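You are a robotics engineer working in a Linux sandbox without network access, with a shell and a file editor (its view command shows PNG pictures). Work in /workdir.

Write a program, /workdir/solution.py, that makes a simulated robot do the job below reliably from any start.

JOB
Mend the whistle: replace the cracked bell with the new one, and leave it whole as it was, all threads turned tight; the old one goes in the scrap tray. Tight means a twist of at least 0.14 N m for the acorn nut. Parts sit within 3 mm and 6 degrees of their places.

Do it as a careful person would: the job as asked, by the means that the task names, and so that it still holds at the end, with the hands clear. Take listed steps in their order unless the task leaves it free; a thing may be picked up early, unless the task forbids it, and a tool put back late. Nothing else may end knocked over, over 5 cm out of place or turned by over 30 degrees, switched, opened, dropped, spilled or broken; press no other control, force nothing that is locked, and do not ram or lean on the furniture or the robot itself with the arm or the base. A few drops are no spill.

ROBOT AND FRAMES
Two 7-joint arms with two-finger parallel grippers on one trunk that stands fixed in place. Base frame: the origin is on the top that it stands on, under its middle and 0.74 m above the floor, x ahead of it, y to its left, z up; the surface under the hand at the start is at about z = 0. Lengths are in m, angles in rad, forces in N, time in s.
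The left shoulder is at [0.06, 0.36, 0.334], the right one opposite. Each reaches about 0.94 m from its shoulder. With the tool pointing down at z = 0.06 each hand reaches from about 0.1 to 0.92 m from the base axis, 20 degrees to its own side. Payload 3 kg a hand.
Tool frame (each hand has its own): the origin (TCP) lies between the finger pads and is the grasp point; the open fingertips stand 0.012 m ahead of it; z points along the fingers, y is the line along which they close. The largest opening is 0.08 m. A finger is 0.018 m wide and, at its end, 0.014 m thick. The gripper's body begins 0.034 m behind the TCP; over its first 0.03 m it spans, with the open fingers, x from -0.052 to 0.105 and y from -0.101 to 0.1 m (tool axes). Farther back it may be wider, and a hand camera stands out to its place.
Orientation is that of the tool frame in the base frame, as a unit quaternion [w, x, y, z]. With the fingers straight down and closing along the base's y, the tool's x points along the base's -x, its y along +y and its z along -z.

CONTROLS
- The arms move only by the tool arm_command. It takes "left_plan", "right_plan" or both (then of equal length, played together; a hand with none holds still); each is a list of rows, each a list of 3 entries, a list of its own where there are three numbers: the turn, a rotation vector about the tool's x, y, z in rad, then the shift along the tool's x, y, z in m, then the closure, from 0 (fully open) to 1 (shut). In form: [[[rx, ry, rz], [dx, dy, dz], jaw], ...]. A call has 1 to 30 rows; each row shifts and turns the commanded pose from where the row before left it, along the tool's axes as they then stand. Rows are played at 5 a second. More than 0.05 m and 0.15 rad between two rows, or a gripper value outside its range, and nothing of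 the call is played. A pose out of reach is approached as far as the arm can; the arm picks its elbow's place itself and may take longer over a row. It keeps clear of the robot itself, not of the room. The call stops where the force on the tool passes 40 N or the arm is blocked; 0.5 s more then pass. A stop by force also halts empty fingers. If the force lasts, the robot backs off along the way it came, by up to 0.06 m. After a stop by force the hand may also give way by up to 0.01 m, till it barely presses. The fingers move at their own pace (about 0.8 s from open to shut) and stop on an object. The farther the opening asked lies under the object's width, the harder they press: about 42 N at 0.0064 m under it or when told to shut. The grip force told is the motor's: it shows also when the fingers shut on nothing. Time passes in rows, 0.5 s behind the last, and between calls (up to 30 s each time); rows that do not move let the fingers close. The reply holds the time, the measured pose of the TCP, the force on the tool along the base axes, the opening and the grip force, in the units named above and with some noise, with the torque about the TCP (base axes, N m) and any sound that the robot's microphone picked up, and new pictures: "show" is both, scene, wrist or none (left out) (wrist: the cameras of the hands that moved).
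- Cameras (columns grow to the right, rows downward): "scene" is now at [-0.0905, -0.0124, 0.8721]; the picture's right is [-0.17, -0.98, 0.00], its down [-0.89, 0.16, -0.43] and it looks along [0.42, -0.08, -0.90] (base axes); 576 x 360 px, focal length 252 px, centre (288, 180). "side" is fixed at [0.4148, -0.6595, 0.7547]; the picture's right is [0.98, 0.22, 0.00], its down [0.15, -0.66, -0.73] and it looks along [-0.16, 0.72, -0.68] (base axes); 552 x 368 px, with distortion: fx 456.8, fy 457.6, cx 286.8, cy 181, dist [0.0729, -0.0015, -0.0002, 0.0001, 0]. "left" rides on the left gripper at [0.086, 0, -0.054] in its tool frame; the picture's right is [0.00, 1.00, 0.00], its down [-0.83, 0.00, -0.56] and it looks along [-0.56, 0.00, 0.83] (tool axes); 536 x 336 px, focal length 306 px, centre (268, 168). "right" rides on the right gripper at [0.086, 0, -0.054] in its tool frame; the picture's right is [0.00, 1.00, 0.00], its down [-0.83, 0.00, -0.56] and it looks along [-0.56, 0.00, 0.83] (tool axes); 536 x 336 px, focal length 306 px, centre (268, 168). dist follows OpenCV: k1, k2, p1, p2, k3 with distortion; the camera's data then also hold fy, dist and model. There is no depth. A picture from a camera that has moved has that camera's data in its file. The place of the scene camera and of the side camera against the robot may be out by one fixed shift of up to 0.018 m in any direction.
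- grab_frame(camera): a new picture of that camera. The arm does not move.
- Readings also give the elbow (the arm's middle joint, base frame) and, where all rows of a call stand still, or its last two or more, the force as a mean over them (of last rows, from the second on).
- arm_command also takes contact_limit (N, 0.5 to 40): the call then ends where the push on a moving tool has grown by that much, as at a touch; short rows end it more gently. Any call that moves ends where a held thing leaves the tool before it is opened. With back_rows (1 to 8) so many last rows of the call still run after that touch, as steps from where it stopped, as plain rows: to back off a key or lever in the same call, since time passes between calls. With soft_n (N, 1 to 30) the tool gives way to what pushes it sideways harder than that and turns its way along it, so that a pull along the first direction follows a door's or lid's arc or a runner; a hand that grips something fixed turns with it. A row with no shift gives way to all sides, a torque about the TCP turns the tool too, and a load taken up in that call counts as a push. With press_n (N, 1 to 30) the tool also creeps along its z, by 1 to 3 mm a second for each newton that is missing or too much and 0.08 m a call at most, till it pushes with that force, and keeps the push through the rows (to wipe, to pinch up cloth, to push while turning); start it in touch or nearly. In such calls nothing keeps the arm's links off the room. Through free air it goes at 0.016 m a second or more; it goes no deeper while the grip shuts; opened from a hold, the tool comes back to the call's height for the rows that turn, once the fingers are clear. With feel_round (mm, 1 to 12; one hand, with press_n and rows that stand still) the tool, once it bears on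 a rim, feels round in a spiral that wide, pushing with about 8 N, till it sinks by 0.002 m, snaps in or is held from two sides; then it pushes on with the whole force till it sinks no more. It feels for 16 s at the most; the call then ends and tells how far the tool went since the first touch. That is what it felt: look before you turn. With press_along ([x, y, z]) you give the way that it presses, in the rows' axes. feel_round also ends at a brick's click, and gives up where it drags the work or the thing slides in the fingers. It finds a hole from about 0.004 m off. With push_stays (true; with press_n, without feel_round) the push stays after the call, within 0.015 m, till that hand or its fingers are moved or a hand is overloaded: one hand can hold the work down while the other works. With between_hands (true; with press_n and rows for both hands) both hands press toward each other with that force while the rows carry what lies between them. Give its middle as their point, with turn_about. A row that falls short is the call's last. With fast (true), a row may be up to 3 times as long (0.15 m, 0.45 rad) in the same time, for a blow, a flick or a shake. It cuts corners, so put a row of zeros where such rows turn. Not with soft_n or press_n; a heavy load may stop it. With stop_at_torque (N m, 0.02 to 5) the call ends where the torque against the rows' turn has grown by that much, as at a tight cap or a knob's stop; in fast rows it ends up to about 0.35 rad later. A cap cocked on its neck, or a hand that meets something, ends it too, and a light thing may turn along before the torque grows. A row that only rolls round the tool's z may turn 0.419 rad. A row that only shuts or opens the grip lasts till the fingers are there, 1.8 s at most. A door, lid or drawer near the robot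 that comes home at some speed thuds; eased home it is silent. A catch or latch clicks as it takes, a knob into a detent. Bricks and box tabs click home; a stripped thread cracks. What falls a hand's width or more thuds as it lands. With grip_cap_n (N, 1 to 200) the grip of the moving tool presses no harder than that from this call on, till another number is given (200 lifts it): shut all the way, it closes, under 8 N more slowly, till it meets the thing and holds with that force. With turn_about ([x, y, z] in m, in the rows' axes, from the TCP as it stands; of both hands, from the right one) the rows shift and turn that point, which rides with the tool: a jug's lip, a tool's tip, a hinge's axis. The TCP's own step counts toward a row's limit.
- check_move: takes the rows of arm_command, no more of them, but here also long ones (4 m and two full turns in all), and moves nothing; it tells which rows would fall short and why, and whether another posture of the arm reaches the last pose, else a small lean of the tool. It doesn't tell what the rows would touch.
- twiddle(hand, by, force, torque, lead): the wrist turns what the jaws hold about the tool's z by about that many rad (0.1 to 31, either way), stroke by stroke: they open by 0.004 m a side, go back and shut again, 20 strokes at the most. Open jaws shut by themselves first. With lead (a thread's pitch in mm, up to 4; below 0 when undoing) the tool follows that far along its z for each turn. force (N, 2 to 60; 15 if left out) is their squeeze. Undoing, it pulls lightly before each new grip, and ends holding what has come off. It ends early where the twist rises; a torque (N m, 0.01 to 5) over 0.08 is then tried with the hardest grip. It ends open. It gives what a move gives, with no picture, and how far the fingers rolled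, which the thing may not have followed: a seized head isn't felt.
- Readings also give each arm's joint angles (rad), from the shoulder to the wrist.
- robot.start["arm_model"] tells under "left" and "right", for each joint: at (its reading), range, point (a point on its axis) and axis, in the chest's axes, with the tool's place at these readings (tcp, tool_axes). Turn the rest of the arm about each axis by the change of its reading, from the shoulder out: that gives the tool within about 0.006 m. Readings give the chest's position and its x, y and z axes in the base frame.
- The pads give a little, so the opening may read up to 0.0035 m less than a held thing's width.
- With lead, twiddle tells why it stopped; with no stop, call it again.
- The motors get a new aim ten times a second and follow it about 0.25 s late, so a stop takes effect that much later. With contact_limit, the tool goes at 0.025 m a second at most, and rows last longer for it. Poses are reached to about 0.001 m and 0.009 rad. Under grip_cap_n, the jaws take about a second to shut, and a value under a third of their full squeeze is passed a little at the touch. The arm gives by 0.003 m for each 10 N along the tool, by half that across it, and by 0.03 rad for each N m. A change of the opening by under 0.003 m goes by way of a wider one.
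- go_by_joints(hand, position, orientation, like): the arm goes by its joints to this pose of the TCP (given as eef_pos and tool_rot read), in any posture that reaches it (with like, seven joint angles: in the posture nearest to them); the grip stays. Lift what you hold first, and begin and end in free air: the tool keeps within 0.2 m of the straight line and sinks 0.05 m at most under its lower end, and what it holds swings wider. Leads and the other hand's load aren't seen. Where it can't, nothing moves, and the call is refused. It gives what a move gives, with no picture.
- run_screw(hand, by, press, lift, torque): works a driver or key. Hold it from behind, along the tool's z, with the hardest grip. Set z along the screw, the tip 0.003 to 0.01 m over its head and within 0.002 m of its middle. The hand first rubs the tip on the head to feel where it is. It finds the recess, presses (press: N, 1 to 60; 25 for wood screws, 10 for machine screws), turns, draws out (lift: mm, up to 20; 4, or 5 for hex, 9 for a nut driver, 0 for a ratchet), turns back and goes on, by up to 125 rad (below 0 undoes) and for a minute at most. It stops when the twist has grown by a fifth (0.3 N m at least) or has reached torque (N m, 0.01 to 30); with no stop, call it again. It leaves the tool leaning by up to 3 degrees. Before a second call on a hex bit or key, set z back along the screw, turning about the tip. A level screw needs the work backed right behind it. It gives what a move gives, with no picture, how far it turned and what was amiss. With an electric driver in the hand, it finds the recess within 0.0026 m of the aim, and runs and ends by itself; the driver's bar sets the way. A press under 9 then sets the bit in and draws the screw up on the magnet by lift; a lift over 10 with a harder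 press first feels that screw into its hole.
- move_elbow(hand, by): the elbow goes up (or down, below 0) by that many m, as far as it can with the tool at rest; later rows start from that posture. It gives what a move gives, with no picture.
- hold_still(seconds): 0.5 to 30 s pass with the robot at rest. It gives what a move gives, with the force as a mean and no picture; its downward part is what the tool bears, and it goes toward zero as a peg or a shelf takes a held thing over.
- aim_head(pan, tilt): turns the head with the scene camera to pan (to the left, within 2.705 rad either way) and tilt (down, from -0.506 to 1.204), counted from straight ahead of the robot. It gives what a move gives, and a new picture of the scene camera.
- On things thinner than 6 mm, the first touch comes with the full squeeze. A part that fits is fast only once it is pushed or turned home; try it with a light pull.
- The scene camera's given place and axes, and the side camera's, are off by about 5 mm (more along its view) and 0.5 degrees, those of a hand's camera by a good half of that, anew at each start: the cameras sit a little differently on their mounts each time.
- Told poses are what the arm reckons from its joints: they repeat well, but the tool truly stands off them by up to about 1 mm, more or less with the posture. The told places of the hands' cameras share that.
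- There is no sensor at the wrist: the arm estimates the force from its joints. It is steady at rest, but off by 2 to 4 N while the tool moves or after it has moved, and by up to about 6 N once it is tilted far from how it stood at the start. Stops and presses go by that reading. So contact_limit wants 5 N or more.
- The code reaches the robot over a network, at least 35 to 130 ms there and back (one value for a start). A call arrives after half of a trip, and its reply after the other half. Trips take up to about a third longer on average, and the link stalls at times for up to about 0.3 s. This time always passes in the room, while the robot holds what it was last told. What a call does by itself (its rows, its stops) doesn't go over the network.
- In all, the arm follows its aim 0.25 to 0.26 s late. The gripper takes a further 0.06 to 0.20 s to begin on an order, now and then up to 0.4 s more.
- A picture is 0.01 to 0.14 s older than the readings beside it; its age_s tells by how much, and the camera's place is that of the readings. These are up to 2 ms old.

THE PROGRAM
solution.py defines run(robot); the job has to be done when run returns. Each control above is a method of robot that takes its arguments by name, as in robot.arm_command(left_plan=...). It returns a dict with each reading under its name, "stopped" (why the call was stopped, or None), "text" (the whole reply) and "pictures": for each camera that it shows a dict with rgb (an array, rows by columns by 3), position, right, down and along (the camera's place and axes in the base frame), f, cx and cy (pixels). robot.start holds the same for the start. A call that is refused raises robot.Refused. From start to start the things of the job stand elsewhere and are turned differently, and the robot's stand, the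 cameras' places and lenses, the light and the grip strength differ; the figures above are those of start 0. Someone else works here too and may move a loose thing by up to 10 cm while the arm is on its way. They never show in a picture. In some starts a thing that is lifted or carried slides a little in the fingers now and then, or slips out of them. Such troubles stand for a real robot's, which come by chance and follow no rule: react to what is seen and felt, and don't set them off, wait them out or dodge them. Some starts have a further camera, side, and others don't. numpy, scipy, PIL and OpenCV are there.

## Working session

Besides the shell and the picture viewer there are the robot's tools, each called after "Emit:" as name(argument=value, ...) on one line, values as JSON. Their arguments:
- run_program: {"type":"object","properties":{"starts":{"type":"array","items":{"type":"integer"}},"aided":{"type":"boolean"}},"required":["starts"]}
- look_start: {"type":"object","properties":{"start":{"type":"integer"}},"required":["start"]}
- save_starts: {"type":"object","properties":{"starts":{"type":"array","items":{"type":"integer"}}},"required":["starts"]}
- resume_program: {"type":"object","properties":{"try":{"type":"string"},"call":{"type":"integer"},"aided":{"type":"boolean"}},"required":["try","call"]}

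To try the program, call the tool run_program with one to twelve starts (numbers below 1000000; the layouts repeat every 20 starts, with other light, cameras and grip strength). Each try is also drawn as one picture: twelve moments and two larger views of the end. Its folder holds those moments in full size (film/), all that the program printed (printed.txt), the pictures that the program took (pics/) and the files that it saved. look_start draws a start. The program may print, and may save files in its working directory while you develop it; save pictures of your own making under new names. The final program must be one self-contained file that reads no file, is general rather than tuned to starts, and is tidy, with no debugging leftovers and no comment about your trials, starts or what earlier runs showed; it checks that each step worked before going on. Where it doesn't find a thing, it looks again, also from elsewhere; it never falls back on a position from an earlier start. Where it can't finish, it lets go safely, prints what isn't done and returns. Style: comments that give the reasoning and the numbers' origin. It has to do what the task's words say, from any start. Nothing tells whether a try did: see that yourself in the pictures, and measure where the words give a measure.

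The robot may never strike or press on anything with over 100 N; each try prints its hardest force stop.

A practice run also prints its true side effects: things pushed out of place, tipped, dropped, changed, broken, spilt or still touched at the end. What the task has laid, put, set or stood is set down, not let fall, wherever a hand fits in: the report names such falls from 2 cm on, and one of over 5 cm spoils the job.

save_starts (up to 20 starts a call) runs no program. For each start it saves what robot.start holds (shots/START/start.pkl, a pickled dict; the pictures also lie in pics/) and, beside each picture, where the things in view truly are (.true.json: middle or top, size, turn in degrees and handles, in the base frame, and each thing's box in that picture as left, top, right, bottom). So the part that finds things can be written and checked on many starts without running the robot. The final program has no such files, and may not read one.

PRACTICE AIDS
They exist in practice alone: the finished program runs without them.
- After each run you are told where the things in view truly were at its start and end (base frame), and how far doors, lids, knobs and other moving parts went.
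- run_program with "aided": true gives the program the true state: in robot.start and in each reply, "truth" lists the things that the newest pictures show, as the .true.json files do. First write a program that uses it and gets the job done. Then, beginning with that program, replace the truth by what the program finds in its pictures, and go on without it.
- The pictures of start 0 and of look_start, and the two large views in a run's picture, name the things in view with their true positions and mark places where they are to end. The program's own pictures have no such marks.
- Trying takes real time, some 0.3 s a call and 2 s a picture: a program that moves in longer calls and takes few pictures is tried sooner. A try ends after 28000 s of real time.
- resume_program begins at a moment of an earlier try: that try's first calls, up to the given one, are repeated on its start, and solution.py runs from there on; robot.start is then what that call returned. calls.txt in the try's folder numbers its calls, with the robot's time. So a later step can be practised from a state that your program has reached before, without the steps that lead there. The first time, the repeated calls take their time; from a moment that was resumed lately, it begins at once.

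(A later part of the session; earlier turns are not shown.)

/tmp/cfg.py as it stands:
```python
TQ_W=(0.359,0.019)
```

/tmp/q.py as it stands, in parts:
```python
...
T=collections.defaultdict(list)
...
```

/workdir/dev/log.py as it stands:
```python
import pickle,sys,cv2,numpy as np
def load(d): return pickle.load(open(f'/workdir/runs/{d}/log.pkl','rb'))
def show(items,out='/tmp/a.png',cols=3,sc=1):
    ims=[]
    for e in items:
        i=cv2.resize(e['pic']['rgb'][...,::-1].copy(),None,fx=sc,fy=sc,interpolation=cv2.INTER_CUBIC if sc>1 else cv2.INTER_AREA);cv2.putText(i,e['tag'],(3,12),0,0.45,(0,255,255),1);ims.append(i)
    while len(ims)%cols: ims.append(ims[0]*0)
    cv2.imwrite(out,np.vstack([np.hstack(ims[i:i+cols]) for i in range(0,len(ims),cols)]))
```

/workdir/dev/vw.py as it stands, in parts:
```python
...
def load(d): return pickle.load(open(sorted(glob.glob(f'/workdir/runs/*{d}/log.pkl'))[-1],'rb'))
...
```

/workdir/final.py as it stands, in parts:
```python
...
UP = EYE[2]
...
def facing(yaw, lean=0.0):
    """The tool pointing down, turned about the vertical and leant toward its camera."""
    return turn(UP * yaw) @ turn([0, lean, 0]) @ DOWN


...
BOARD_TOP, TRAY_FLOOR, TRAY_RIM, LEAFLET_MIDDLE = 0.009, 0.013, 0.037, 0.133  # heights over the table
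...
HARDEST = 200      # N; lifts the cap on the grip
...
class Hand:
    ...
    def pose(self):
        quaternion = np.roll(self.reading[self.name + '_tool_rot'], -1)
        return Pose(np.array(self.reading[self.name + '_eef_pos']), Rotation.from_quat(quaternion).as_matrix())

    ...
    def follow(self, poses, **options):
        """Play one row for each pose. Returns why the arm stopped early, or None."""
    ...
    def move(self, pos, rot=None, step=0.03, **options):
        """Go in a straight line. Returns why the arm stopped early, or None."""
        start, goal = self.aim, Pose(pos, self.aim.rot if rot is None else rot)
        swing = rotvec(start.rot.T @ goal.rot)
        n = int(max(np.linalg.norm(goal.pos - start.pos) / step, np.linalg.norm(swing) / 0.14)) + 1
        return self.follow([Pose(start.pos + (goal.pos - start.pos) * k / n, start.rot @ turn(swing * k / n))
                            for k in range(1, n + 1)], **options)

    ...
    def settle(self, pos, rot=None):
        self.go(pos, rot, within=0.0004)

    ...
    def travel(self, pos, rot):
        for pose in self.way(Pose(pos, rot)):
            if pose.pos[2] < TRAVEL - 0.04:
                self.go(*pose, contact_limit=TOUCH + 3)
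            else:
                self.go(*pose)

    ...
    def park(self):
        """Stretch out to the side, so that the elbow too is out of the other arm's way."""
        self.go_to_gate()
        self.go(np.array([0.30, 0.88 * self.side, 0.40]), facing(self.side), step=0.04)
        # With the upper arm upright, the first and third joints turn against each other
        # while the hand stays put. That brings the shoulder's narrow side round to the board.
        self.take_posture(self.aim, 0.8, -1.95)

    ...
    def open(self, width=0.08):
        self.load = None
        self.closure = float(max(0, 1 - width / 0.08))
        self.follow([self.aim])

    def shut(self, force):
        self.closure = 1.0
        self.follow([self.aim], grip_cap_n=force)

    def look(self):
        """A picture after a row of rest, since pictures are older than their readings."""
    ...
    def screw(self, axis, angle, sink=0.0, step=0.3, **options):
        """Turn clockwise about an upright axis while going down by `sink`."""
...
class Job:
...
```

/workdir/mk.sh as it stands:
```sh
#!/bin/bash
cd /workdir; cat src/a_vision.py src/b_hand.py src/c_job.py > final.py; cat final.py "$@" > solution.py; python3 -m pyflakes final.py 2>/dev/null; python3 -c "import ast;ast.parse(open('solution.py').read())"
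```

```bash
cd /workdir; cut -c1-170 runs/011_start0/printed.txt | tail -48; cut -c1-200 runs/016_start2/printed.txt runs/017_start2/printed.txt runs/018_start2/printed.txt; cut -c1-200 runs/014_start3/printed.txt | tail -12
```

```text
undo [0.3603 0.0197 0.166 ] yaw 4.0 [-0.03, 0.67, 0.1] -0.23 nut -86.0 0.167 body -90.0 [0.36, 0.019, 0.085] 0.0211
undo [0.3603 0.0197 0.166 ] yaw 4.9 [0.2, 0.3, -0.07] -0.18 nut -85.0 0.167 body -90.0 [0.36, 0.019, 0.085] 0.0211
undo [0.3603 0.0197 0.166 ] yaw 5.8 [0.68, 0.19, 0.22] -0.07 nut -84.0 0.167 body -90.0 [0.36, 0.019, 0.085] 0.0211
undo [0.3603 0.0197 0.166 ] yaw 6.9 [0.43, 0.98, -0.49] -0.11 nut -83.0 0.167 body -90.0 [0.36, 0.019, 0.085] 0.0211
undo+ [0.3603 0.0197 0.166 ] yaw 12.6 [0.63, 2.19, -0.35] -0.05 nut -77.0 0.167 body -90.0 [0.36, 0.019, 0.085] 0.0211
undo+ [0.3602 0.0198 0.166 ] yaw 18.2 [0.0, 1.03, -0.1] -0.05 nut -72.0 0.167 body -90.0 [0.36, 0.019, 0.085] 0.0211
undo+ [0.3603 0.0197 0.1661] yaw 23.9 [0.47, 1.23, -0.57] -0.07 nut -66.0 0.167 body -90.0 [0.36, 0.019, 0.085] 0.0211
do+ [0.3603 0.0197 0.166 ] yaw 18.5 [0.12, 0.49, 0.0] -0.05 nut -72.0 0.167 body -90.0 [0.36, 0.019, 0.085] 0.0211
do+ [0.3603 0.0197 0.166 ] yaw 12.7 [0.77, 1.3, -0.79] -0.08 nut -77.0 0.167 body -90.0 [0.36, 0.019, 0.085] 0.0211
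do+ [0.3603 0.0197 0.166 ] yaw 6.8 [-0.04, 1.72, -0.42] -0.07 nut -83.0 0.167 body -90.0 [0.36, 0.019, 0.085] 0.0211
do [0.3603 0.0197 0.166 ] yaw 6.2 [-0.15, 1.33, -0.25] -0.02 nut -84.0 0.167 body -90.0 [0.36, 0.019, 0.085] 0.0211
do [0.3603 0.0197 0.166 ] yaw 5.3 [-0.17, 1.05, -0.35] -0.07 nut -85.0 0.167 body -90.0 [0.36, 0.019, 0.085] 0.0211
do [0.3603 0.0197 0.166 ] yaw 4.4 [-0.55, 1.0, -0.34] -0.02 nut -86.0 0.167 body -90.0 [0.36, 0.019, 0.085] 0.0211
do [0.3603 0.0197 0.166 ] yaw 3.7 [-0.28, 0.6, 0.02] 0.03 nut -86.0 0.167 body -90.0 [0.36, 0.019, 0.085] 0.0211
do [0.3603 0.0197 0.166 ] yaw 2.7 [-0.57, 0.84, -0.32] -0.04 nut -87.0 0.167 body -90.0 [0.36, 0.019, 0.085] 0.0211
do [0.3603 0.0197 0.166 ] yaw 1.9 [0.01, 0.54, -0.13] 0.03 nut -88.0 0.167 body -90.0 [0.36, 0.019, 0.085] 0.0211
do [0.3603 0.0197 0.166 ] yaw 1.0 [0.4, 0.68, 0.23] 0.04 nut -89.0 0.167 body -90.0 [0.36, 0.019, 0.085] 0.0211
do [0.3603 0.0197 0.166 ] yaw 0.1 [0.46, 0.58, 0.25] 0.03 nut -90.0 0.167 body -90.0 [0.36, 0.019, 0.085] 0.0211
do [0.3603 0.0197 0.166 ] yaw -0.8 [0.72, 0.93, 0.9] 0.04 nut -91.0 0.167 body -90.0 [0.36, 0.019, 0.085] 0.0211
do [0.3603 0.0197 0.166 ] yaw -1.7 [0.55, 1.43, 0.67] 0.1 nut -92.0 0.167 body -90.0 [0.36, 0.019, 0.085] 0.0211
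do [0.3603 0.0197 0.166 ] yaw -2.6 [0.47, 1.82, 0.3] 0.06 nut -93.0 0.167 body -90.0 [0.36, 0.019, 0.085] 0.0211
do [0.3603 0.0197 0.166 ] yaw -3.1 [0.16, 1.98, -0.12] 0.05 nut -93.0 0.167 body -90.0 [0.36, 0.019, 0.085] 0.0211
do [0.3603 0.0197 0.166 ] yaw -4.0 [0.24, 2.27, -0.2] 0.07 nut -94.0 0.167 body -90.0 [0.36, 0.019, 0.085] 0.0211
do [0.3602 0.0197 0.166 ] yaw -4.9 [0.01, 1.77, -0.35] 0.07 nut -94.0 0.167 body -90.0 [0.36, 0.019, 0.085] 0.0211
regrip [0.3592 0.0201 0.1654] yaw -0.1 [0.16, 0.32, -0.93] -0.07 nut -95.0 0.167 body -90.0 [0.36, 0.019, 0.085] 0.0211
press [0.3593 0.0201 0.1654] yaw -0.1 [-0.4, 0.16, 1.67] -0.06 nut -95.0 0.167 body -90.0 [0.36, 0.019, 0.085] 0.0211
press [0.3593 0.0202 0.1654] yaw -0.1 [-1.26, -0.58, 4.28] -0.05 nut -95.0 0.167 body -90.0 [0.36, 0.019, 0.085] 0.0211
press [0.3593 0.0202 0.1653] yaw 0.0 [-1.74, -1.29, 6.7] 0.01 nut -95.0 0.167 body -90.0 [0.36, 0.019, 0.085] 0.0211
press [0.3594 0.0203 0.1653] yaw 0.0 [-2.71, -2.38, 9.26] 0.01 nut -95.0 0.167 body -90.0 [0.36, 0.019, 0.084] 0.0211
press [0.3594 0.0204 0.1653] yaw 0.0 [-3.51, -3.82, 11.86] -0.07 nut -95.0 0.167 body -90.0 [0.36, 0.019, 0.085] 0.0209
do [0.3594 0.0204 0.1653] yaw -0.5 [-3.56, -3.91, 12.05] 0.11 nut -95.0 0.167 body -90.0 [0.36, 0.02, 0.085] 0.0209
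do [0.3595 0.0206 0.1652] yaw -1.3 [-2.43, -3.36, 11.64] -0.01 nut -95.0 0.167 body -90.0 [0.36, 0.02, 0.085] 0.0209
do [0.3596 0.0207 0.1651] yaw -2.2 [-2.37, -4.32, 12.29] -0.07 nut -96.0 0.167 body -90.0 [0.36, 0.02, 0.084] 0.0211
do [0.3597 0.0207 0.165 ] yaw -3.0 [-2.71, -4.44, 11.57] -0.04 nut -96.0 0.167 body -90.0 [0.36, 0.02, 0.085] 0.0211
do [0.3597 0.0208 0.165 ] yaw -3.8 [-2.59, -1.51, 11.26] -0.04 nut -96.0 0.167 body -91.0 [0.36, 0.02, 0.084] 0.0211
do [0.3597 0.0205 0.1652] yaw -4.8 [-1.97, -0.91, 11.53] -0.06 nut -97.0 0.167 body -91.0 [0.36, 0.02, 0.084] 0.0211
do [0.3598 0.0206 0.1651] yaw -5.6 [-2.33, -0.63, 11.9] -0.01 nut -97.0 0.167 body -91.0 [0.36, 0.02, 0.084] 0.0211
do [0.3599 0.0206 0.165 ] yaw -6.5 [-2.04, -0.94, 12.15] 0.01 nut -97.0 0.167 body -91.0 [0.36, 0.02, 0.084] 0.0211
do [0.3599 0.0207 0.1649] yaw -7.3 [-2.01, -0.69, 11.65] 0.0 nut -97.0 0.167 body -91.0 [0.36, 0.02, 0.084] 0.0211
do [0.36   0.0206 0.1649] yaw -8.3 [-1.21, 0.12, 9.28] 0.02 nut -98.0 0.167 body -91.0 [0.36, 0.02, 0.084] 0.0211
regrip [0.3597 0.0206 0.1654] yaw 0.0 [0.46, -1.18, -0.65] -0.1 nut -98.0 0.167 body -91.0 [0.36, 0.02, 0.085] 0.0211
lift [0.3598 0.0205 0.1653] yaw 0.0 [1.07, -0.3, -1.59] -0.11 nut -98.0 0.167 body -91.0 [0.36, 0.02, 0.085] 0.0211
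lift [0.3598 0.0205 0.1653] yaw 0.1 [1.57, 0.85, -7.16] -0.08 nut -98.0 0.167 body -91.0 [0.36, 0.02, 0.085] 0.0211
lift [0.3598 0.0203 0.1654] yaw 0.0 [1.1, 0.19, -10.1] -0.08 nut -98.0 0.167 body -91.0 [0.36, 0.02, 0.085] 0.0211
lift [0.3595 0.0201 0.1665] yaw 0.0 [0.27, -0.22, -11.73] -0.07 nut -98.0 0.168 body -91.0 [0.36, 0.02, 0.085] 0.0211
lift [0.3595 0.02   0.1673] yaw 0.0 [0.25, -0.47, -11.86] -0.09 nut -98.0 0.169 body -91.0 [0.36, 0.019, 0.086] 0.0211
lift [0.3594 0.0201 0.1684] yaw 0.0 [0.09, -0.08, -14.54] -0.13 nut -98.0 0.17 body -91.0 [0.36, 0.02, 0.087] 0.0211
lift [0.3595 0.0209 0.1692] yaw 0.0 [0.07, -0.02, -14.67] -0.1 nut -98.0 0.171 body -91.0 [0.36, 0.02, 0.089] 0.0211
Trouble: the new bell slipped out of the fingers.
The whistle is mended.
held [ 0.3002 -0.0786  0.0555] 0.0418 19.9 [-1.1, 0.2, 2.6] [0.3, -0.079, 0.04] 0 -89.0
0.043 [ 0.3002 -0.0785  0.0556] 0.0427 0.3 [-1.2, 0.7, 2.0] [0.3, -0.078, 0.04] 0 -88.0
0.046 [ 0.3002 -0.0786  0.0555] 0.0457 0.0 [-0.9, 0.4, 1.8] [0.3, -0.078, 0.04] 0 -88.0
0.05 [ 0.3003 -0.0785  0.0555] 0.0498 0.1 [-0.8, 0.4, 1.3] [0.3, -0.078, 0.04] 0 -88.0
0.055 [ 0.3003 -0.0785  0.0554] 0.0547 0.0 [-0.7, 0.3, 1.1] [0.3, -0.078, 0.04] 0 -88.0
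0.062 [ 0.3003 -0.0786  0.0554] 0.0619 0.1 [-0.8, 0.2, 1.4] [0.3, -0.078, 0.04] 0 -88.0
0.08 [ 0.3003 -0.0786  0.0553] 0.0797 0.1 [-1.0, 0.2, 1.5] [0.3, -0.078, 0.04] 0 -88.0
held [ 0.3002 -0.0786  0.0555] 0.0418 19.9 [-1.1, 0.2, 2.6] [0.3, -0.079, 0.04] 0 -89.0
0.0618 [ 0.3002 -0.0786  0.0555] 0.0619 0.0 [-1.6, -0.3, 1.5] [0.3, -0.071, 0.04] 0 -89.0
0.08 [ 0.3002 -0.0786  0.0555] 0.0799 0.0 [-1.5, 0.3, 1.6] [0.3, -0.071, 0.04] 0 -89.0
one [ 0.3003 -0.0711  0.0564] 0.0619 0.0 [-0.8, 0.4, 1.9] [0.3, -0.071, 0.04] 0 -89.0
two [ 0.2998 -0.0709  0.0562] 0.0619 0.1 [-0.2, 0.8, 0.7] [0.3, -0.071, 0.04] 0 -89.0
one [ 0.2996 -0.0706  0.0562] 0.0619 0.1 [-0.6, -0.2, 0.9] [0.3, -0.071, 0.04] 0 -89.0
two [ 0.3006 -0.0716  0.0561] 0.0619 0.0 [-0.5, 0.4, 1.4] [0.3, -0.072, 0.04] 0 -89.0
one [ 0.3    -0.0719  0.0561] 0.0619 0.1 [-1.1, 0.2, 0.7] [0.299, -0.072, 0.04] 0 -89.0
two [ 0.2988 -0.072   0.066 ] 0.0619 0.1 [-1.0, 0.9, 0.8] [0.299, -0.072, 0.04] 0 -88.0
one [ 0.2993 -0.0719  0.0574] 0.0619 0.2 [0.3, 0.5, -0.2] [0.299, -0.072, 0.04] 0 -88.0
two [ 0.2988 -0.0719  0.0555] 0.0619 0.0 [0.2, 0.7, 0.9] [0.298, -0.072, 0.04] 0 -88.0
   stop 267.5 [0.2607 0.0695 0.1321] stopped in row 3 (right hand): the force on the tool changed by as muc []
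seat 267.5 [0.2607 0.0695 0.1321] [-0.3, 0.0, 1.1] 0.0416 42.0 [0.26, 0.07, 0.116] 0
open 268.5 [0.2607 0.0695 0.1321] [-0.1, 0.2, 0.3] 0.0584 0.0 [0.26, 0.07, 0.116] 0
up 269.4 [0.2604 0.0687 0.1898] [0.9, 0.3, -1.5] 0.0584 0.1 [0.26, 0.07, 0.116] 0
   stop 274.8 [0.261  0.069  0.1321] stopped in row 3 (right hand): the force on the tool changed by as muc []
seat 274.8 [0.261  0.069  0.1321] [0.1, -1.0, 1.1] 0.0413 42.8 [0.26, 0.069, 0.116] 0
open 275.8 [0.261 0.069 0.132] [-0.2, -1.2, 1.0] 0.0584 0.0 [0.26, 0.069, 0.116] 0
up 276.8 [0.2596 0.0686 0.1896] [0.3, 0.5, 0.3] 0.0584 0.1 [0.26, 0.069, 0.116] 0
   stop 284.0 [0.2606 0.0697 0.1327] stopped in row 3 (right hand): the force on the tool changed by as muc []
seat 284.0 [0.2606 0.0697 0.1327] [-0.8, -1.1, 1.5] 0.0416 42.2 [0.26, 0.07, 0.116] 0
open 284.9 [0.2606 0.0697 0.1327] [-0.8, 0.0, 0.4] 0.0574 0.1 [0.26, 0.07, 0.116] 0
up 285.9 [0.2602 0.0691 0.1895] [0.5, -0.3, -2.5] 0.0574 0.1 [0.26, 0.07, 0.116] 0
```

```bash
cd /workdir; cat dev/slip.py | head -30; cat > dev/tq.py <<'E'

# ---- measure the nut's twist: how far it stands past first touch of its seat, and the torque there
def run(robot):
    job=Job(robot);h=job.hands[0] if robot.start['t']<1 else min(job.hands,key=lambda h:abs(h.pose.pos[1]));job.hand=h
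    if robot.start['t']<1: job.hands[1].park()
    W=np.array(TQ_W);T={}
    def truth():
        h.look();T.update({t['name']:t for t in h.reading['truth'] if 'centre' in t})
    def centre():
        truth();return np.r_[T['acorn nut']['centre'][:2],BOARD_TOP+job.nut.seat+job.nut.grip]
    h.travel(np.r_[W,0.21],facing(h.middle+0.3));h.open(0.036)
    def rel(): truth();return (T['acorn nut']['yaw']-T['whistle body']['yaw']+180)%360-180
    np.set_printoptions(precision=2,suppress=True,linewidth=200)
    def stroke(force,angle,step=0.05):
        h.open(0.036);h.settle(centre(),facing(h.middle+0.3));h.shut(force);m=[]
        for k in range(int(round(abs(angle)/0.1))):
            h.screw(h.aim.pos,np.sign(angle)*0.1,step=step);m.append(h.reading[h.name+'_moment'][2])
        g=h.reading[h.name+'_finger_force'];r=rel();print('grip %.0f'%g,'by',angle,'rel',r,np.array(m))
    print('as left',rel())
    stroke(HARDEST,-0.8)
    for f in (3,3,3,6,6,12,12,18,18,24,24,30,30,HARDEST,HARDEST): stroke(f,0.5)
    h.open(0.036)
E
echo "TQ_W=(0.359,0.019)" > /tmp/cfg.py; ./mk.sh /tmp/cfg.py dev/tq.py
```

```text
def run(robot):
    j=Job(robot);h=j.hand=j.hands[_HAND=='left'];h.mount=_MOUNT;h.closure=1-h.opening/.08
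    h.aim=Pose(h.pose.pos,facing(yaw_of(h.pose.rot)))
    j.whistle=Pose(np.r_[h.pose.pos[:2],BOARD_TOP],EYE);j.stack=list(j.mended)
    for p in j.stack: p.pose=Pose(j.whistle.pos+UP*p.seat,EYE)
    j.home=j.whistle.pos;j.wind_back(1.5);h.shut(12);h.screw(h.aim.pos,1.0);j.wind_back(.4)
    for F,ang,step,down in EXP:
        print('F',F,'angle',ang,'step',step,'down',down,end=': ')
        for d in ((0,0),(.7,0),(0,.5),(-.7,0),(0,-.5),(0,0)):
            w=j.whistle.pos;y0=_T['whistle body']['yaw'];n0=_T['acorn nut']['yaw']-y0
            h.settle(np.r_[w[:2]+h.aim.rot[:2,:2]@d/1e3,j.nut.pose.pos[2]+.0132]);h.shut(F)
            if down: h.move(h.aim.pos-UP*down/1e3)
            h.screw(h.aim.pos,ang,0,step=step)
            h.open(0.034);h.screw(h.aim.pos,h.yaw-h.middle-.4,step=.4);h.go(j.over_stem(j.nut.pose.pos[2]+.0132));j.see_nut();j.home=j.whistle.pos
            print('%.0f/%.0f/%.1f'%((_T['whistle body']['yaw']-y0+180)%360-180,(_T['acorn nut']['yaw']-_T['whistle body']['yaw']-n0+180)%360-180,apart(j.whistle.pos,w)*1e3),end='  ',flush=True)
            if apart(j.whistle.pos,w)>.001: j.wind_back(.4)
        print()
```

Emit:
run_program(starts=[1000], aided=true)

```text
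start 1000: the program ran to its end; ended at 218 s after 190 calls; force stops 0; side effects: none; picture: runs/068_start1000/film.png
truly, at the start (base frame, m): new bell middle [0.321, 0.167, 0.036], turned 61.0 degrees; lock collar middle [0.36, 0.02, 0.147], turned -90.0 degrees; acorn nut middle [0.36, 0.02, 0.167], turned -90.0 degrees; cracked bell middle [0.36, 0.02, 0.116], turned -90.0 degrees; scrap tray top [0.35, -0.13, 0.013], turned 90.0 degrees; leaflet middle [0.584, -0.082, 0.133], turned -88.0 degrees; whistle body middle [0.36, 0.019, 0.085], turned -90.0 degrees
truly, at the end (base frame, m): new bell middle [0.321, 0.167, 0.036], turned 61.0 degrees; lock collar middle [0.361, 0.019, 0.147], turned -101.0 degrees; acorn nut middle [0.361, 0.019, 0.167], turned -108.0 degrees; cracked bell middle [0.361, 0.019, 0.116], turned -97.0 degrees; scrap tray top [0.35, -0.13, 0.013], turned 90.0 degrees; whistle body middle [0.361, 0.018, 0.085], turned -93.0 degrees; whistle board middle [0.35, 0.02, 0.005], turned -90.0 degrees; scrap tray middle [0.35, -0.13, 0.023], turned -90.0 degrees; leaflet middle [0.584, -0.082, 0.133], turned -88.0 degrees
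as left 0.0
grip 39 by -0.8 rel 46.0 [0.05 0.08 0.05 0.13 0.08 0.18 0.18 0.08]
grip 4 by 0.5 rel 21.0 [0.   0.11 0.15 0.11 0.12]
grip 4 by 0.5 rel 14.0 [0.12 0.1  0.25 0.2  0.19]
grip 4 by 0.5 rel 14.0 [0.1  0.07 0.09 0.07 0.21]
grip 7 by 0.5 rel 9.0 [0.18 0.13 0.12 0.13 0.15]
grip 8 by 0.5 rel 7.0 [0.04 0.14 0.02 0.21 0.19]
grip 11 by 0.5 rel 2.0 [0.34 0.18 0.09 0.09 0.17]
grip 11 by 0.5 rel 1.0 [0.24 0.18 0.15 0.15 0.29]
grip 20 by 0.5 rel -4.0 [0.07 0.12 0.18 0.23 0.1 ]
grip 20 by 0.5 rel -5.0 [0.15 0.26 0.25 0.14 0.2 ]
grip 23 by 0.5 rel -6.0 [0.11 0.24 0.28 0.15 0.17]
grip 23 by 0.5 rel -7.0 [0.22 0.1  0.15 0.2  0.21]
grip 28 by 0.5 rel -9.0 [0.21 0.06 0.34 0.23 0.27]
grip 28 by 0.5 rel -10.0 [0.14 0.06 0.16 0.37 0.19]
grip 39 by 0.5 rel -13.0 [0.24 0.25 0.23 0.51 0.33]
grip 39 by 0.5 rel -14.0 [0.29 0.26 0.33 0.37 0.41]
```

Emit:
resume_program(try="065_start1000", call=648, aided=true)

```text
start 1000: the program ran to its end; ended at 1045 s after 197 calls; force stops 0; side effects: none; picture: runs/069_start1000/film.png
truly, at the start (base frame, m): new bell middle [0.321, 0.167, 0.036], turned 61.0 degrees; lock collar middle [0.36, 0.02, 0.147], turned -90.0 degrees; acorn nut middle [0.36, 0.02, 0.167], turned -90.0 degrees; cracked bell middle [0.36, 0.02, 0.116], turned -90.0 degrees; scrap tray top [0.35, -0.13, 0.013], turned 90.0 degrees; leaflet middle [0.584, -0.082, 0.133], turned -88.0 degrees; whistle body middle [0.36, 0.019, 0.085], turned -90.0 degrees
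truly, at the end (base frame, m): new bell middle [0.362, 0.019, 0.116], turned 28.0 degrees; lock collar middle [0.361, 0.019, 0.147], turned -116.0 degrees; acorn nut middle [0.361, 0.019, 0.167], turned 18.0 degrees; cracked bell middle [0.35, -0.129, 0.04], turned -67.0 degrees; scrap tray top [0.351, -0.13, 0.013], turned 90.0 degrees; whistle body middle [0.361, 0.018, 0.085], turned -96.0 degrees; whistle board middle [0.351, 0.02, 0.005], turned -90.0 degrees; scrap tray middle [0.351, -0.13, 0.023], turned -90.0 degrees; leaflet middle [0.584, -0.082, 0.133], turned -88.0 degrees
as left 118.0
grip 39 by -0.8 rel 164.0 [-0.11  0.02  0.09 -0.06  0.16  0.13  0.08  0.15]
grip 4 by 0.5 rel 143.0 [ 0.14  0.08 -0.03  0.18  0.24]
grip 4 by 0.5 rel 143.0 [0.16 0.17 0.13 0.05 0.21]
grip 4 by 0.5 rel 142.0 [ 0.11 -0.02  0.04  0.06  0.03]
grip 7 by 0.5 rel 133.0 [0.11 0.19 0.11 0.09 0.02]
grip 8 by 0.5 rel 132.0 [0.09 0.25 0.12 0.14 0.12]
grip 11 by 0.5 rel 131.0 [0.12 0.06 0.08 0.23 0.06]
grip 11 by 0.5 rel 130.0 [0.07 0.25 0.18 0.17 0.1 ]
grip 16 by 0.5 rel 126.0 [0.04 0.05 0.22 0.22 0.15]
grip 17 by 0.5 rel 124.0 [0.24 0.12 0.17 0.24 0.19]
grip 23 by 0.5 rel 122.0 [0.16 0.29 0.14 0.27 0.32]
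grip 23 by 0.5 rel 120.0 [0.12 0.17 0.08 0.13 0.29]
grip 27 by 0.5 rel 119.0 [ 0.23 -0.02  0.14  0.17  0.15]
grip 25 by 0.5 rel 117.0 [0.08 0.17 0.2  0.05 0.28]
grip 39 by 0.5 rel 116.0 [0.16 0.31 0.16 0.25 0.36]
grip 39 by 0.5 rel 114.0 [0.26 0.15 0.28 0.31 0.24]
```

```bash
cd /workdir; python3 - <<'E'
s=open('dev/tq.py').read()
a=s.index("    def stroke(force")
s=s[:a]+'''    def trial(force,thr,angle=0.5):
        h.open(0.036);h.aim=h.pose;h.settle(centre(),facing(h.middle+0.3))
        if force: h.shut(force)
        return bool(h.screw(h.aim.pos,angle,step=0.05,stop_at_torque=thr))
    print('as left',rel())
    for f in TQ_F:
        out=['%.2f:%s'%(thr,''.join('X' if trial(f,thr) else '.' for _ in range(3))) for thr in (0.1,0.15,0.2,0.25,0.3,0.4,0.5)]
        print('grip',f,h.reading[h.name+'_finger_force'],*out,'rel',rel(),flush=True)
    h.open(0.036)
'''
open('dev/tq2.py','w').write(s)
E
echo "TQ_W=(0.359,0.019);TQ_F=(0,12,20,30,200)" > /tmp/cfg.py; ./mk.sh /tmp/cfg.py dev/tq2.py
```

```text
(no output)
```

Emit:
run_program(starts=[1000], aided=true)

```text
start 1000: the program ran to its end; ended at 798 s after 656 calls; force stops 0; side effects: none; picture: runs/070_start1000/film.png
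truly, at the start (base frame, m): new bell middle [0.321, 0.167, 0.036], turned 61.0 degrees; lock collar middle [0.36, 0.02, 0.147], turned -90.0 degrees; acorn nut middle [0.36, 0.02, 0.167], turned -90.0 degrees; cracked bell middle [0.36, 0.02, 0.116], turned -90.0 degrees; scrap tray top [0.35, -0.13, 0.013], turned 90.0 degrees; leaflet middle [0.584, -0.082, 0.133], turned -88.0 degrees; whistle body middle [0.36, 0.019, 0.085], turned -90.0 degrees
truly, at the end (base frame, m): new bell middle [0.322, 0.167, 0.036], turned 61.0 degrees; lock collar middle [0.366, 0.02, 0.147], turned -101.0 degrees; acorn nut middle [0.366, 0.02, 0.167], turned -113.0 degrees; cracked bell middle [0.366, 0.02, 0.116], turned -101.0 degrees; scrap tray top [0.351, -0.13, 0.013], turned 90.0 degrees; whistle body middle [0.366, 0.019, 0.085], turned -100.0 degrees; whistle board middle [0.351, 0.02, 0.005], turned -90.0 degrees; scrap tray middle [0.351, -0.13, 0.023], turned -90.0 degrees; leaflet middle [0.584, -0.082, 0.133], turned -88.0 degrees
as left 0.0
grip 0 0.0 0.10:.XX 0.15:.X. 0.20:... 0.25:... 0.30:... 0.40:... 0.50:... rel 0.0
grip 12 11.0 0.10:XXX 0.15:XXX 0.20:.X. 0.25:... 0.30:... 0.40:... 0.50:... rel -3.0
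grip 20 20.5 0.10:XXX 0.15:XXX 0.20:X.X 0.25:... 0.30:... 0.40:... 0.50:... rel -9.0
grip 30 26.8 0.10:XXX 0.15:XXX 0.20:XXX 0.25:XXX 0.30:... 0.40:XX. 0.50:... rel -13.0
grip 200 39.1 0.10:XXX 0.15:XXX 0.20:XXX 0.25:XXX 0.30:XXX 0.40:.XX 0.50:..X rel -13.0
```

```bash
cd /workdir; python3 - <<'E'
s=open('dev/tq.py').read()
a=s.index("    def stroke(force")
s=s[:a]+'''    for f in TQ_F:
        h.open(0.036);h.aim=h.pose;p=centre();h.settle(p,facing(h.middle+0.3));z0=T['whistle body']['centre'][2]
        f0=robot.hold_still(seconds=1)[h.name+'_force'][2]
        h.shut(f);h.follow([h.aim]*3);g=h.reading[h.name+'_finger_force'];out=[]
        h.move(p+UP*0.008,step=0.001)
        for k in range(3):
            truth();out.append('dz hand %.1f body %.0f F %.1f |'%((h.pose.pos[2]-p[2])*1e3,(T['whistle body']['centre'][2]-z0)*1e3,h.reading[h.name+'_force'][2]-f0))
        print('cap',f,'grip',g,*out,flush=True)
        h.move(p+UP*0.001,step=0.001,contact_limit=20)
    h.open(0.036)
'''
open('dev/tq3.py','w').write(s)
E
echo "TQ_W=(0.359,0.019);TQ_F=(4,6,8,10,12,14,17,20,24,30,200)" > /tmp/cfg.py; ./mk.sh /tmp/cfg.py dev/tq3.py; head -8 runs/011_start0/printed.txt | cut -c1-150
```

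```text
grip [0.3603 0.0197 0.166 ] yaw 0.0 [0.77, -0.31, 0.82] -0.11 nut -90.0 0.167 body -90.0 [0.36, 0.019, 0.085] 0.0211
undo [0.3603 0.0197 0.166 ] yaw 0.9 [0.73, 0.27, 1.1] -0.28 nut -89.0 0.167 body -90.0 [0.36, 0.019, 0.085] 0.0211
undo [0.3603 0.0197 0.166 ] yaw 1.5 [0.72, 0.47, 1.15] -0.23 nut -89.0 0.167 body -90.0 [0.36, 0.019, 0.085] 0.0211
undo [0.3603 0.0197 0.166 ] yaw 2.4 [0.57, 0.33, 1.08] -0.21 nut -88.0 0.167 body -90.0 [0.36, 0.019, 0.085] 0.0211
undo [0.3603 0.0197 0.166 ] yaw 3.4 [0.2, 0.69, 0.06] -0.21 nut -87.0 0.167 body -90.0 [0.36, 0.019, 0.085] 0.0211
undo [0.3603 0.0197 0.166 ] yaw 4.0 [-0.03, 0.67, 0.1] -0.23 nut -86.0 0.167 body -90.0 [0.36, 0.019, 0.085] 0.0211
undo [0.3603 0.0197 0.166 ] yaw 4.9 [0.2, 0.3, -0.07] -0.18 nut -85.0 0.167 body -90.0 [0.36, 0.019, 0.085] 0.0211
undo [0.3603 0.0197 0.166 ] yaw 5.8 [0.68, 0.19, 0.22] -0.07 nut -84.0 0.167 body -90.0 [0.36, 0.019, 0.085] 0.0211
```

Emit:
run_program(starts=[1000], aided=true)

```text
start 1000: the program ran to its end; ended at 184 s after 144 calls; force stops 0; side effects: none; picture: runs/071_start1000/film.png
truly, at the start (base frame, m): new bell middle [0.321, 0.167, 0.036], turned 61.0 degrees; lock collar middle [0.36, 0.02, 0.147], turned -90.0 degrees; acorn nut middle [0.36, 0.02, 0.167], turned -90.0 degrees; cracked bell middle [0.36, 0.02, 0.116], turned -90.0 degrees; scrap tray top [0.35, -0.13, 0.013], turned 90.0 degrees; leaflet middle [0.584, -0.082, 0.133], turned -88.0 degrees; whistle body middle [0.36, 0.019, 0.085], turned -90.0 degrees
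truly, at the end (base frame, m): new bell middle [0.321, 0.167, 0.036], turned 61.0 degrees; lock collar middle [0.36, 0.02, 0.147], turned -86.0 degrees; acorn nut middle [0.36, 0.02, 0.167], turned -86.0 degrees; cracked bell middle [0.36, 0.02, 0.116], turned -86.0 degrees; scrap tray top [0.35, -0.13, 0.013], turned 90.0 degrees; whistle body middle [0.36, 0.019, 0.085], turned -86.0 degrees; whistle board middle [0.35, 0.02, 0.005], turned -90.0 degrees; scrap tray middle [0.35, -0.13, 0.023], turned -90.0 degrees; leaflet middle [0.584, -0.082, 0.133], turned -88.0 degrees
cap 4 grip 2.3 dz hand 8.7 body 0 F -0.1 | dz hand 8.7 body 0 F 0.0 | dz hand 8.7 body 0 F 0.1 |
cap 6 grip 8.2 dz hand 8.4 body 0 F -1.4 | dz hand 8.4 body 0 F -1.9 | dz hand 8.4 body 0 F -1.9 |
cap 8 grip 10.2 dz hand 7.1 body 0 F -4.6 | dz hand 7.1 body 0 F -4.5 | dz hand 7.1 body 0 F -4.4 |
cap 10 grip 10.3 dz hand 8.1 body 0 F -3.6 | dz hand 8.1 body 0 F -3.2 | dz hand 8.1 body 0 F -3.4 |
cap 12 grip 10.3 dz hand 7.8 body 0 F -3.0 | dz hand 7.8 body 0 F -2.8 | dz hand 7.8 body 0 F -3.0 |
cap 14 grip 12.0 dz hand 6.9 body 0 F -6.6 | dz hand 7.0 body 0 F -6.9 | dz hand 7.1 body 0 F -6.2 |
cap 17 grip 15.4 dz hand 5.3 body 0 F -8.3 | dz hand 5.3 body 0 F -8.5 | dz hand 5.3 body 0 F -8.2 |
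cap 20 grip 16.9 dz hand 6.0 body 0 F -10.5 | dz hand 6.0 body 0 F -10.2 | dz hand 6.0 body 0 F -10.2 |
cap 24 grip 23.2 dz hand 4.5 body 0 F -12.7 | dz hand 4.5 body 0 F -12.6 | dz hand 4.5 body 0 F -12.7 |
cap 30 grip 27.2 dz hand 4.2 body 3 F -14.3 | dz hand 4.3 body 3 F -14.3 | dz hand 4.3 body 3 F -14.3 |
cap 200 grip 39.1 dz hand 4.2 body 3 F -14.4 | dz hand 4.2 body 3 F -14.2 | dz hand 4.2 body 3 F -14.2 |
```

```bash
cd /workdir; python3 - <<'E'
s=open('dev/tq.py').read()
a=s.index("    def stroke(force")
s=s[:a]+'''    import pickle
    D=[]
    def now():
        T.update({t['name']:t for t in h.reading['truth'] if 'centre' in t});return (T['acorn nut']['yaw']-T['whistle body']['yaw']+180)%360-180
    for cyc in range(TQ_N):
        for grip in (0,HARDEST):
            h.open(0.036);h.aim=h.pose;p=centre();h.settle(p,facing(h.middle+0.3+0.3*cyc))
            if grip: h.shut(grip);h.move(p-UP*0.001)
            def step(sign):
                h.screw(h.aim.pos,sign*0.02,step=0.05)
                D.append((cyc,grip,sign,h.yaw,now(),h.reading[h.name+'_moment'][2],h.opening,h.reading[h.name+'_finger_force'],T['whistle body']['yaw']))
            for k in range(16 if cyc==0 else 30): step(-1)
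            for k in range(40): step(1)
    h.open(0.036);pickle.dump(D,open('tq.pkl','wb'))
'''
open('dev/tq4.py','w').write(s)
E
echo "TQ_W=(0.359,0.019);TQ_N=5" > /tmp/cfg.py; ./mk.sh /tmp/cfg.py dev/tq4.py
```

```text
(no output)
```

Emit:
run_program(starts=[1000], aided=true)

```text
start 1000: the program ran to its end; ended at 574 s after 737 calls; force stops 0; side effects: none; picture: runs/072_start1000/film.png
truly, at the start (base frame, m): new bell middle [0.321, 0.167, 0.036], turned 61.0 degrees; lock collar middle [0.36, 0.02, 0.147], turned -90.0 degrees; acorn nut middle [0.36, 0.02, 0.167], turned -90.0 degrees; cracked bell middle [0.36, 0.02, 0.116], turned -90.0 degrees; scrap tray top [0.35, -0.13, 0.013], turned 90.0 degrees; leaflet middle [0.584, -0.082, 0.133], turned -88.0 degrees; whistle body middle [0.36, 0.019, 0.085], turned -90.0 degrees
truly, at the end (base frame, m): new bell middle [0.322, 0.167, 0.036], turned 61.0 degrees; lock collar middle [0.362, 0.017, 0.147], turned -105.0 degrees; acorn nut middle [0.362, 0.017, 0.167], turned -110.0 degrees; cracked bell middle [0.362, 0.017, 0.116], turned -100.0 degrees; scrap tray top [0.35, -0.13, 0.013], turned 90.0 degrees; whistle body middle [0.362, 0.016, 0.085], turned -95.0 degrees; whistle board middle [0.351, 0.02, 0.005], turned -90.0 degrees; scrap tray middle [0.35, -0.13, 0.023], turned -90.0 degrees; leaflet middle [0.584, -0.082, 0.133], turned -88.0 degrees
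```

```bash
cd /workdir; python3 - <<'E'
import pickle,numpy as np,glob
D=np.array(pickle.load(open(sorted(glob.glob('runs/*/tq.pkl'))[-1],'rb')))
np.set_printoptions(precision=2,suppress=True,linewidth=250)
for c in range(5):
  for sg in(-1,1):
    b=D[(D[:,0]==c)&(D[:,1]==0)&(D[:,2]==sg)];g=D[(D[:,0]==c)&(D[:,1]>0)&(D[:,2]==sg)]
    print(c,sg,'base %.3f sd %.3f'%(b[:,5].mean(),b[:,5].std()),'rel',g[::3,4].astype(int),'body',g[[0,-1],8])
for sg in(-1,1):
  R=[]
  for c in range(5):
    b=D[(D[:,0]==c)&(D[:,1]==0)&(D[:,2]==sg)];g=D[(D[:,0]==c)&(D[:,1]>0)&(D[:,2]==sg)]
    R+= [(r,m-b[:,5].mean()) for r,m in g[:,4:6]]
  R=np.array(R)
  for lo in range(-18,24,3):
    k=(R[:,0]>=lo)&(R[:,0]<lo+3)
    if k.any(): print(sg,lo+1,k.sum(),'%.3f +- %.3f'%(R[k,1].mean(),R[k,1].std()/k.sum()**.5))
print(D[D[:,1]>0][30:56,6]*1e3)
E
```

```text
0 -1 base 0.091 sd 0.059 rel [ 1  4  8 11 15 18] body [-90. -90.]
0 1 base 0.104 sd 0.072 rel [ 17  14  11   7   4   1  -2  -3  -6  -7  -9 -11 -11 -12] body [-90. -91.]
1 -1 base 0.143 sd 0.066 rel [-12 -11 -12 -11 -10  -7  -5  -1   2   6] body [-91. -89.]
1 1 base 0.102 sd 0.058 rel [  8   4   1  -2  -5  -7  -8 -10 -11 -11 -13 -13 -14 -13] body [-89. -93.]
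2 -1 base 0.061 sd 0.046 rel [-13 -13 -12 -11 -11  -7  -4   0   4   7] body [-93. -92.]
2 1 base 0.053 sd 0.063 rel [  8   5   2  -1  -3  -5  -7  -9 -10 -10 -11 -12 -12 -13] body [-92. -94.]
3 -1 base 0.063 sd 0.061 rel [-13 -12 -11 -10  -9  -9  -8  -5  -2   2] body [-94. -94.]
3 1 base 0.051 sd 0.058 rel [  3   0  -3  -6  -8  -9 -11 -12 -12 -13 -13 -14 -14 -14] body [-94. -95.]
4 -1 base 0.072 sd 0.061 rel [-14 -13 -12 -11 -11 -11 -10  -7  -4   0] body [-95. -94.]
4 1 base 0.091 sd 0.063 rel [  1  -2  -5  -7  -9 -10 -10 -11 -12 -12 -13 -13 -14 -15] body [-94. -95.]
-1 -14 12 -0.169 +- 0.016
-1 -11 46 -0.154 +- 0.013
-1 -8 16 -0.157 +- 0.020
-1 -5 12 -0.184 +- 0.020
-1 -2 10 -0.156 +- 0.026
-1 1 13 -0.141 +- 0.025
-1 4 8 -0.058 +- 0.018
-1 7 9 -0.087 +- 0.016
-1 10 4 0.004 +- 0.016
-1 13 2 -0.041 +- 0.014
-1 16 3 -0.014 +- 0.028
-1 19 1 0.029 +- 0.000
1 -14 36 0.190 +- 0.009
1 -11 60 0.221 +- 0.010
1 -8 25 0.238 +- 0.022
1 -5 21 0.171 +- 0.016
1 -2 20 0.167 +- 0.014
1 1 12 0.100 +- 0.015
1 4 10 0.045 +- 0.013
1 7 8 0.097 +- 0.017
1 10 2 0.106 +- 0.007
1 13 3 0.012 +- 0.043
1 16 3 0.099 +- 0.003
[20.7 20.7 20.7 20.7 20.7 20.7 20.9 20.9 20.9 20.9 20.9 20.9 20.9 20.9 20.9 20.9 20.9 20.9 20.9 20.9 20.9 20.9 20.9 20.9 20.9 20.9]
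```

```bash
cd /workdir; for b in 043 048 049 053 058 059 060 061; do python3 dev/sum.py $b q 2>/dev/null | grep -o "start[0-9]* grip [0-9.]*"; done | awk '{print $3,$1}' | sort -n | uniq | tr '\n' ';' | sed 's/start//g'; echo; grep -m1 "fit.*whistle body" runs/058_start171/dbg.txt; python3 - <<'E'
s=open('dev/tq.py').read()
a=s.index("    def stroke(force")
s=s[:a]+'''    def stroke(force,angle,step,down):
        h.open(0.036);h.aim=h.pose;p=centre();h.settle(p,facing(h.middle+0.3));h.shut(force);g=h.reading[h.name+'_finger_force']
        if down: h.move(p-UP*down)
        h.screw(h.aim.pos,angle,step=step);r=rel();return '%.0f:%.0f/%.0f'%(g,r,T['whistle body']['yaw']+90)
    for step,down,ang in ((0.05,0.0015,0.5),(0.05,0,0.5),(0.02,0,0.5),(0.14,0,0.5),(0.4,0,0.79),(0.14,0.0015,0.5),(0.05,0.003,0.5)):
        while rel()<6: stroke(HARDEST,-0.4,0.05,0)
        print(step,down,ang,'from',rel(),T['whistle body']['yaw']+90,*[stroke(TQ_G,ang,step,down) for k in range(6)],flush=True)
    h.open(0.036)
'''
open('dev/tq5.py','w').write(s)
E
```

```text
19.6 152;20.4 152;20.5 185;20.7 185;21.1 153;21.1 174;21.3 187;21.4 161;22.1 102;22.4 202;23.0 194;23.7 144;24.0 171;24.1 180;24.3 130;24.6 144;25.5 177;25.7 133;26.5 138;27.5 108;27.6 145;28.7 137;29.1 175;29.3 154;30.8 163;32.5 101;33.1 109;33.7 131;33.9 131;34.2 170;34.4 147;34.9 159;35.1 162;35.4 168;35.8 105;35.8 159;35.8 178;36.0 190;36.8 135;37.0 181;37.2 100;37.8 136;37.8 169;37.9 169;37.9 172;38.2 199;39.8 189;39.9 107;39.9 173;40.0 196;40.2 134;40.3 106;40.5 166;40.6 166;40.6 173;40.9 103;41.2 183;41.3 151;42.3 160;42.4 155;42.8 158;42.9 104;43.0 155;43.2 156;43.4 160;43.5 155;43.9 176;44.1 192;44.3 157;
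11    fit #0 find_whistle whistle body q 0.74 [360.7 118.7  84.2] err [ 0.7 -0.3 -0.8] tilt 0/0
```

```bash
cd /workdir; d=$(ls -d runs/*_start152 | tail -1); grep -m1 "fit.*whistle body" $d/dbg.txt; d=$(ls -d runs/*_start185 | tail -1); grep -m1 "fit.*whistle body" $d/dbg.txt; python3 - <<'E'
import re,glob
l=[x for x in open(sorted(glob.glob('/workdir/runs/*_start185/dbg.txt'))[-1]) if 'whistle body' in x][0]
x,y=[float(v)/1e3 for v in re.search(r'\[\s*([-\d.]+)\s+([-\d.]+)',l).groups()]
open('/tmp/cfg.py','w').write('TQ_W=(%f,%f);TQ_G=200\n'%(x,y))
E
cat /tmp/cfg.py; ./mk.sh /tmp/cfg.py dev/tq5.py
```

```text
12    fit #0 find_whistle whistle body q 0.63 [259.5  18.3  84.2] err [-0.5 -0.7 -0.8] tilt 0/0
13    fit #0 find_whistle whistle body q 0.63 [355.5  20.7  84.2] err [-4.5  1.7 -0.8] tilt 0/0
TQ_W=(0.355500,0.020700);TQ_G=200
```

Emit:
run_program(starts=[185], aided=true)

```text
start 185: the program ran to its end; ended at 919 s after 772 calls; force stops 0; side effects: none; picture: runs/073_start185/film.png
truly, at the start (base frame, m): new bell middle [0.349, 0.24, 0.036], turned 144.0 degrees; lock collar middle [0.36, 0.02, 0.147], turned -90.0 degrees; acorn nut middle [0.36, 0.02, 0.167], turned -90.0 degrees; cracked bell middle [0.36, 0.02, 0.116], turned -90.0 degrees; scrap tray top [0.35, -0.13, 0.013], turned 90.0 degrees; leaflet middle [0.585, 0.053, 0.133], turned -95.0 degrees
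truly, at the end (base frame, m): new bell middle [0.349, 0.24, 0.036], turned 144.0 degrees; lock collar middle [0.36, 0.02, 0.147], turned -86.0 degrees; acorn nut middle [0.36, 0.02, 0.167], turned -101.0 degrees; cracked bell middle [0.36, 0.02, 0.116], turned -87.0 degrees; scrap tray top [0.35, -0.13, 0.013], turned 90.0 degrees; whistle body middle [0.36, 0.019, 0.085], turned -89.0 degrees; whistle board middle [0.35, 0.02, 0.005], turned -90.0 degrees; scrap tray middle [0.35, -0.13, 0.023], turned -90.0 degrees; leaflet middle [0.585, 0.053, 0.133], turned -95.0 degrees
0.05 0.0015 0.5 from 23.0 0.0 20:4/0 20:-2/0 19:-3/0 20:-3/0 20:-18/0 21:-19/0
0.05 0 0.5 from 24.0 3.0 19:2/3 20:-2/3 20:-3/3 20:-4/3 20:-4/3 20:-5/3
0.02 0 0.5 from 24.0 3.0 20:1/3 20:-3/3 20:-3/2 20:-4/2 20:-5/2 20:-7/2
0.14 0 0.5 from 24.0 3.0 20:1/3 20:-3/3 20:-3/3 20:-3/3 21:-4/3 20:-4/3
0.4 0 0.79 from 23.0 3.0 20:-3/3 20:-5/3 20:-5/2 20:-6/2 20:-7/2 20:-7/1
0.14 0.0015 0.5 from 25.0 2.0 20:2/2 20:-3/2 20:-3/2 20:-4/2 20:-4/2 20:-4/2
0.05 0.003 0.5 from 26.0 2.0 20:3/2 20:-5/2 20:-4/1 20:-5/1 20:-5/1 20:-12/1
```

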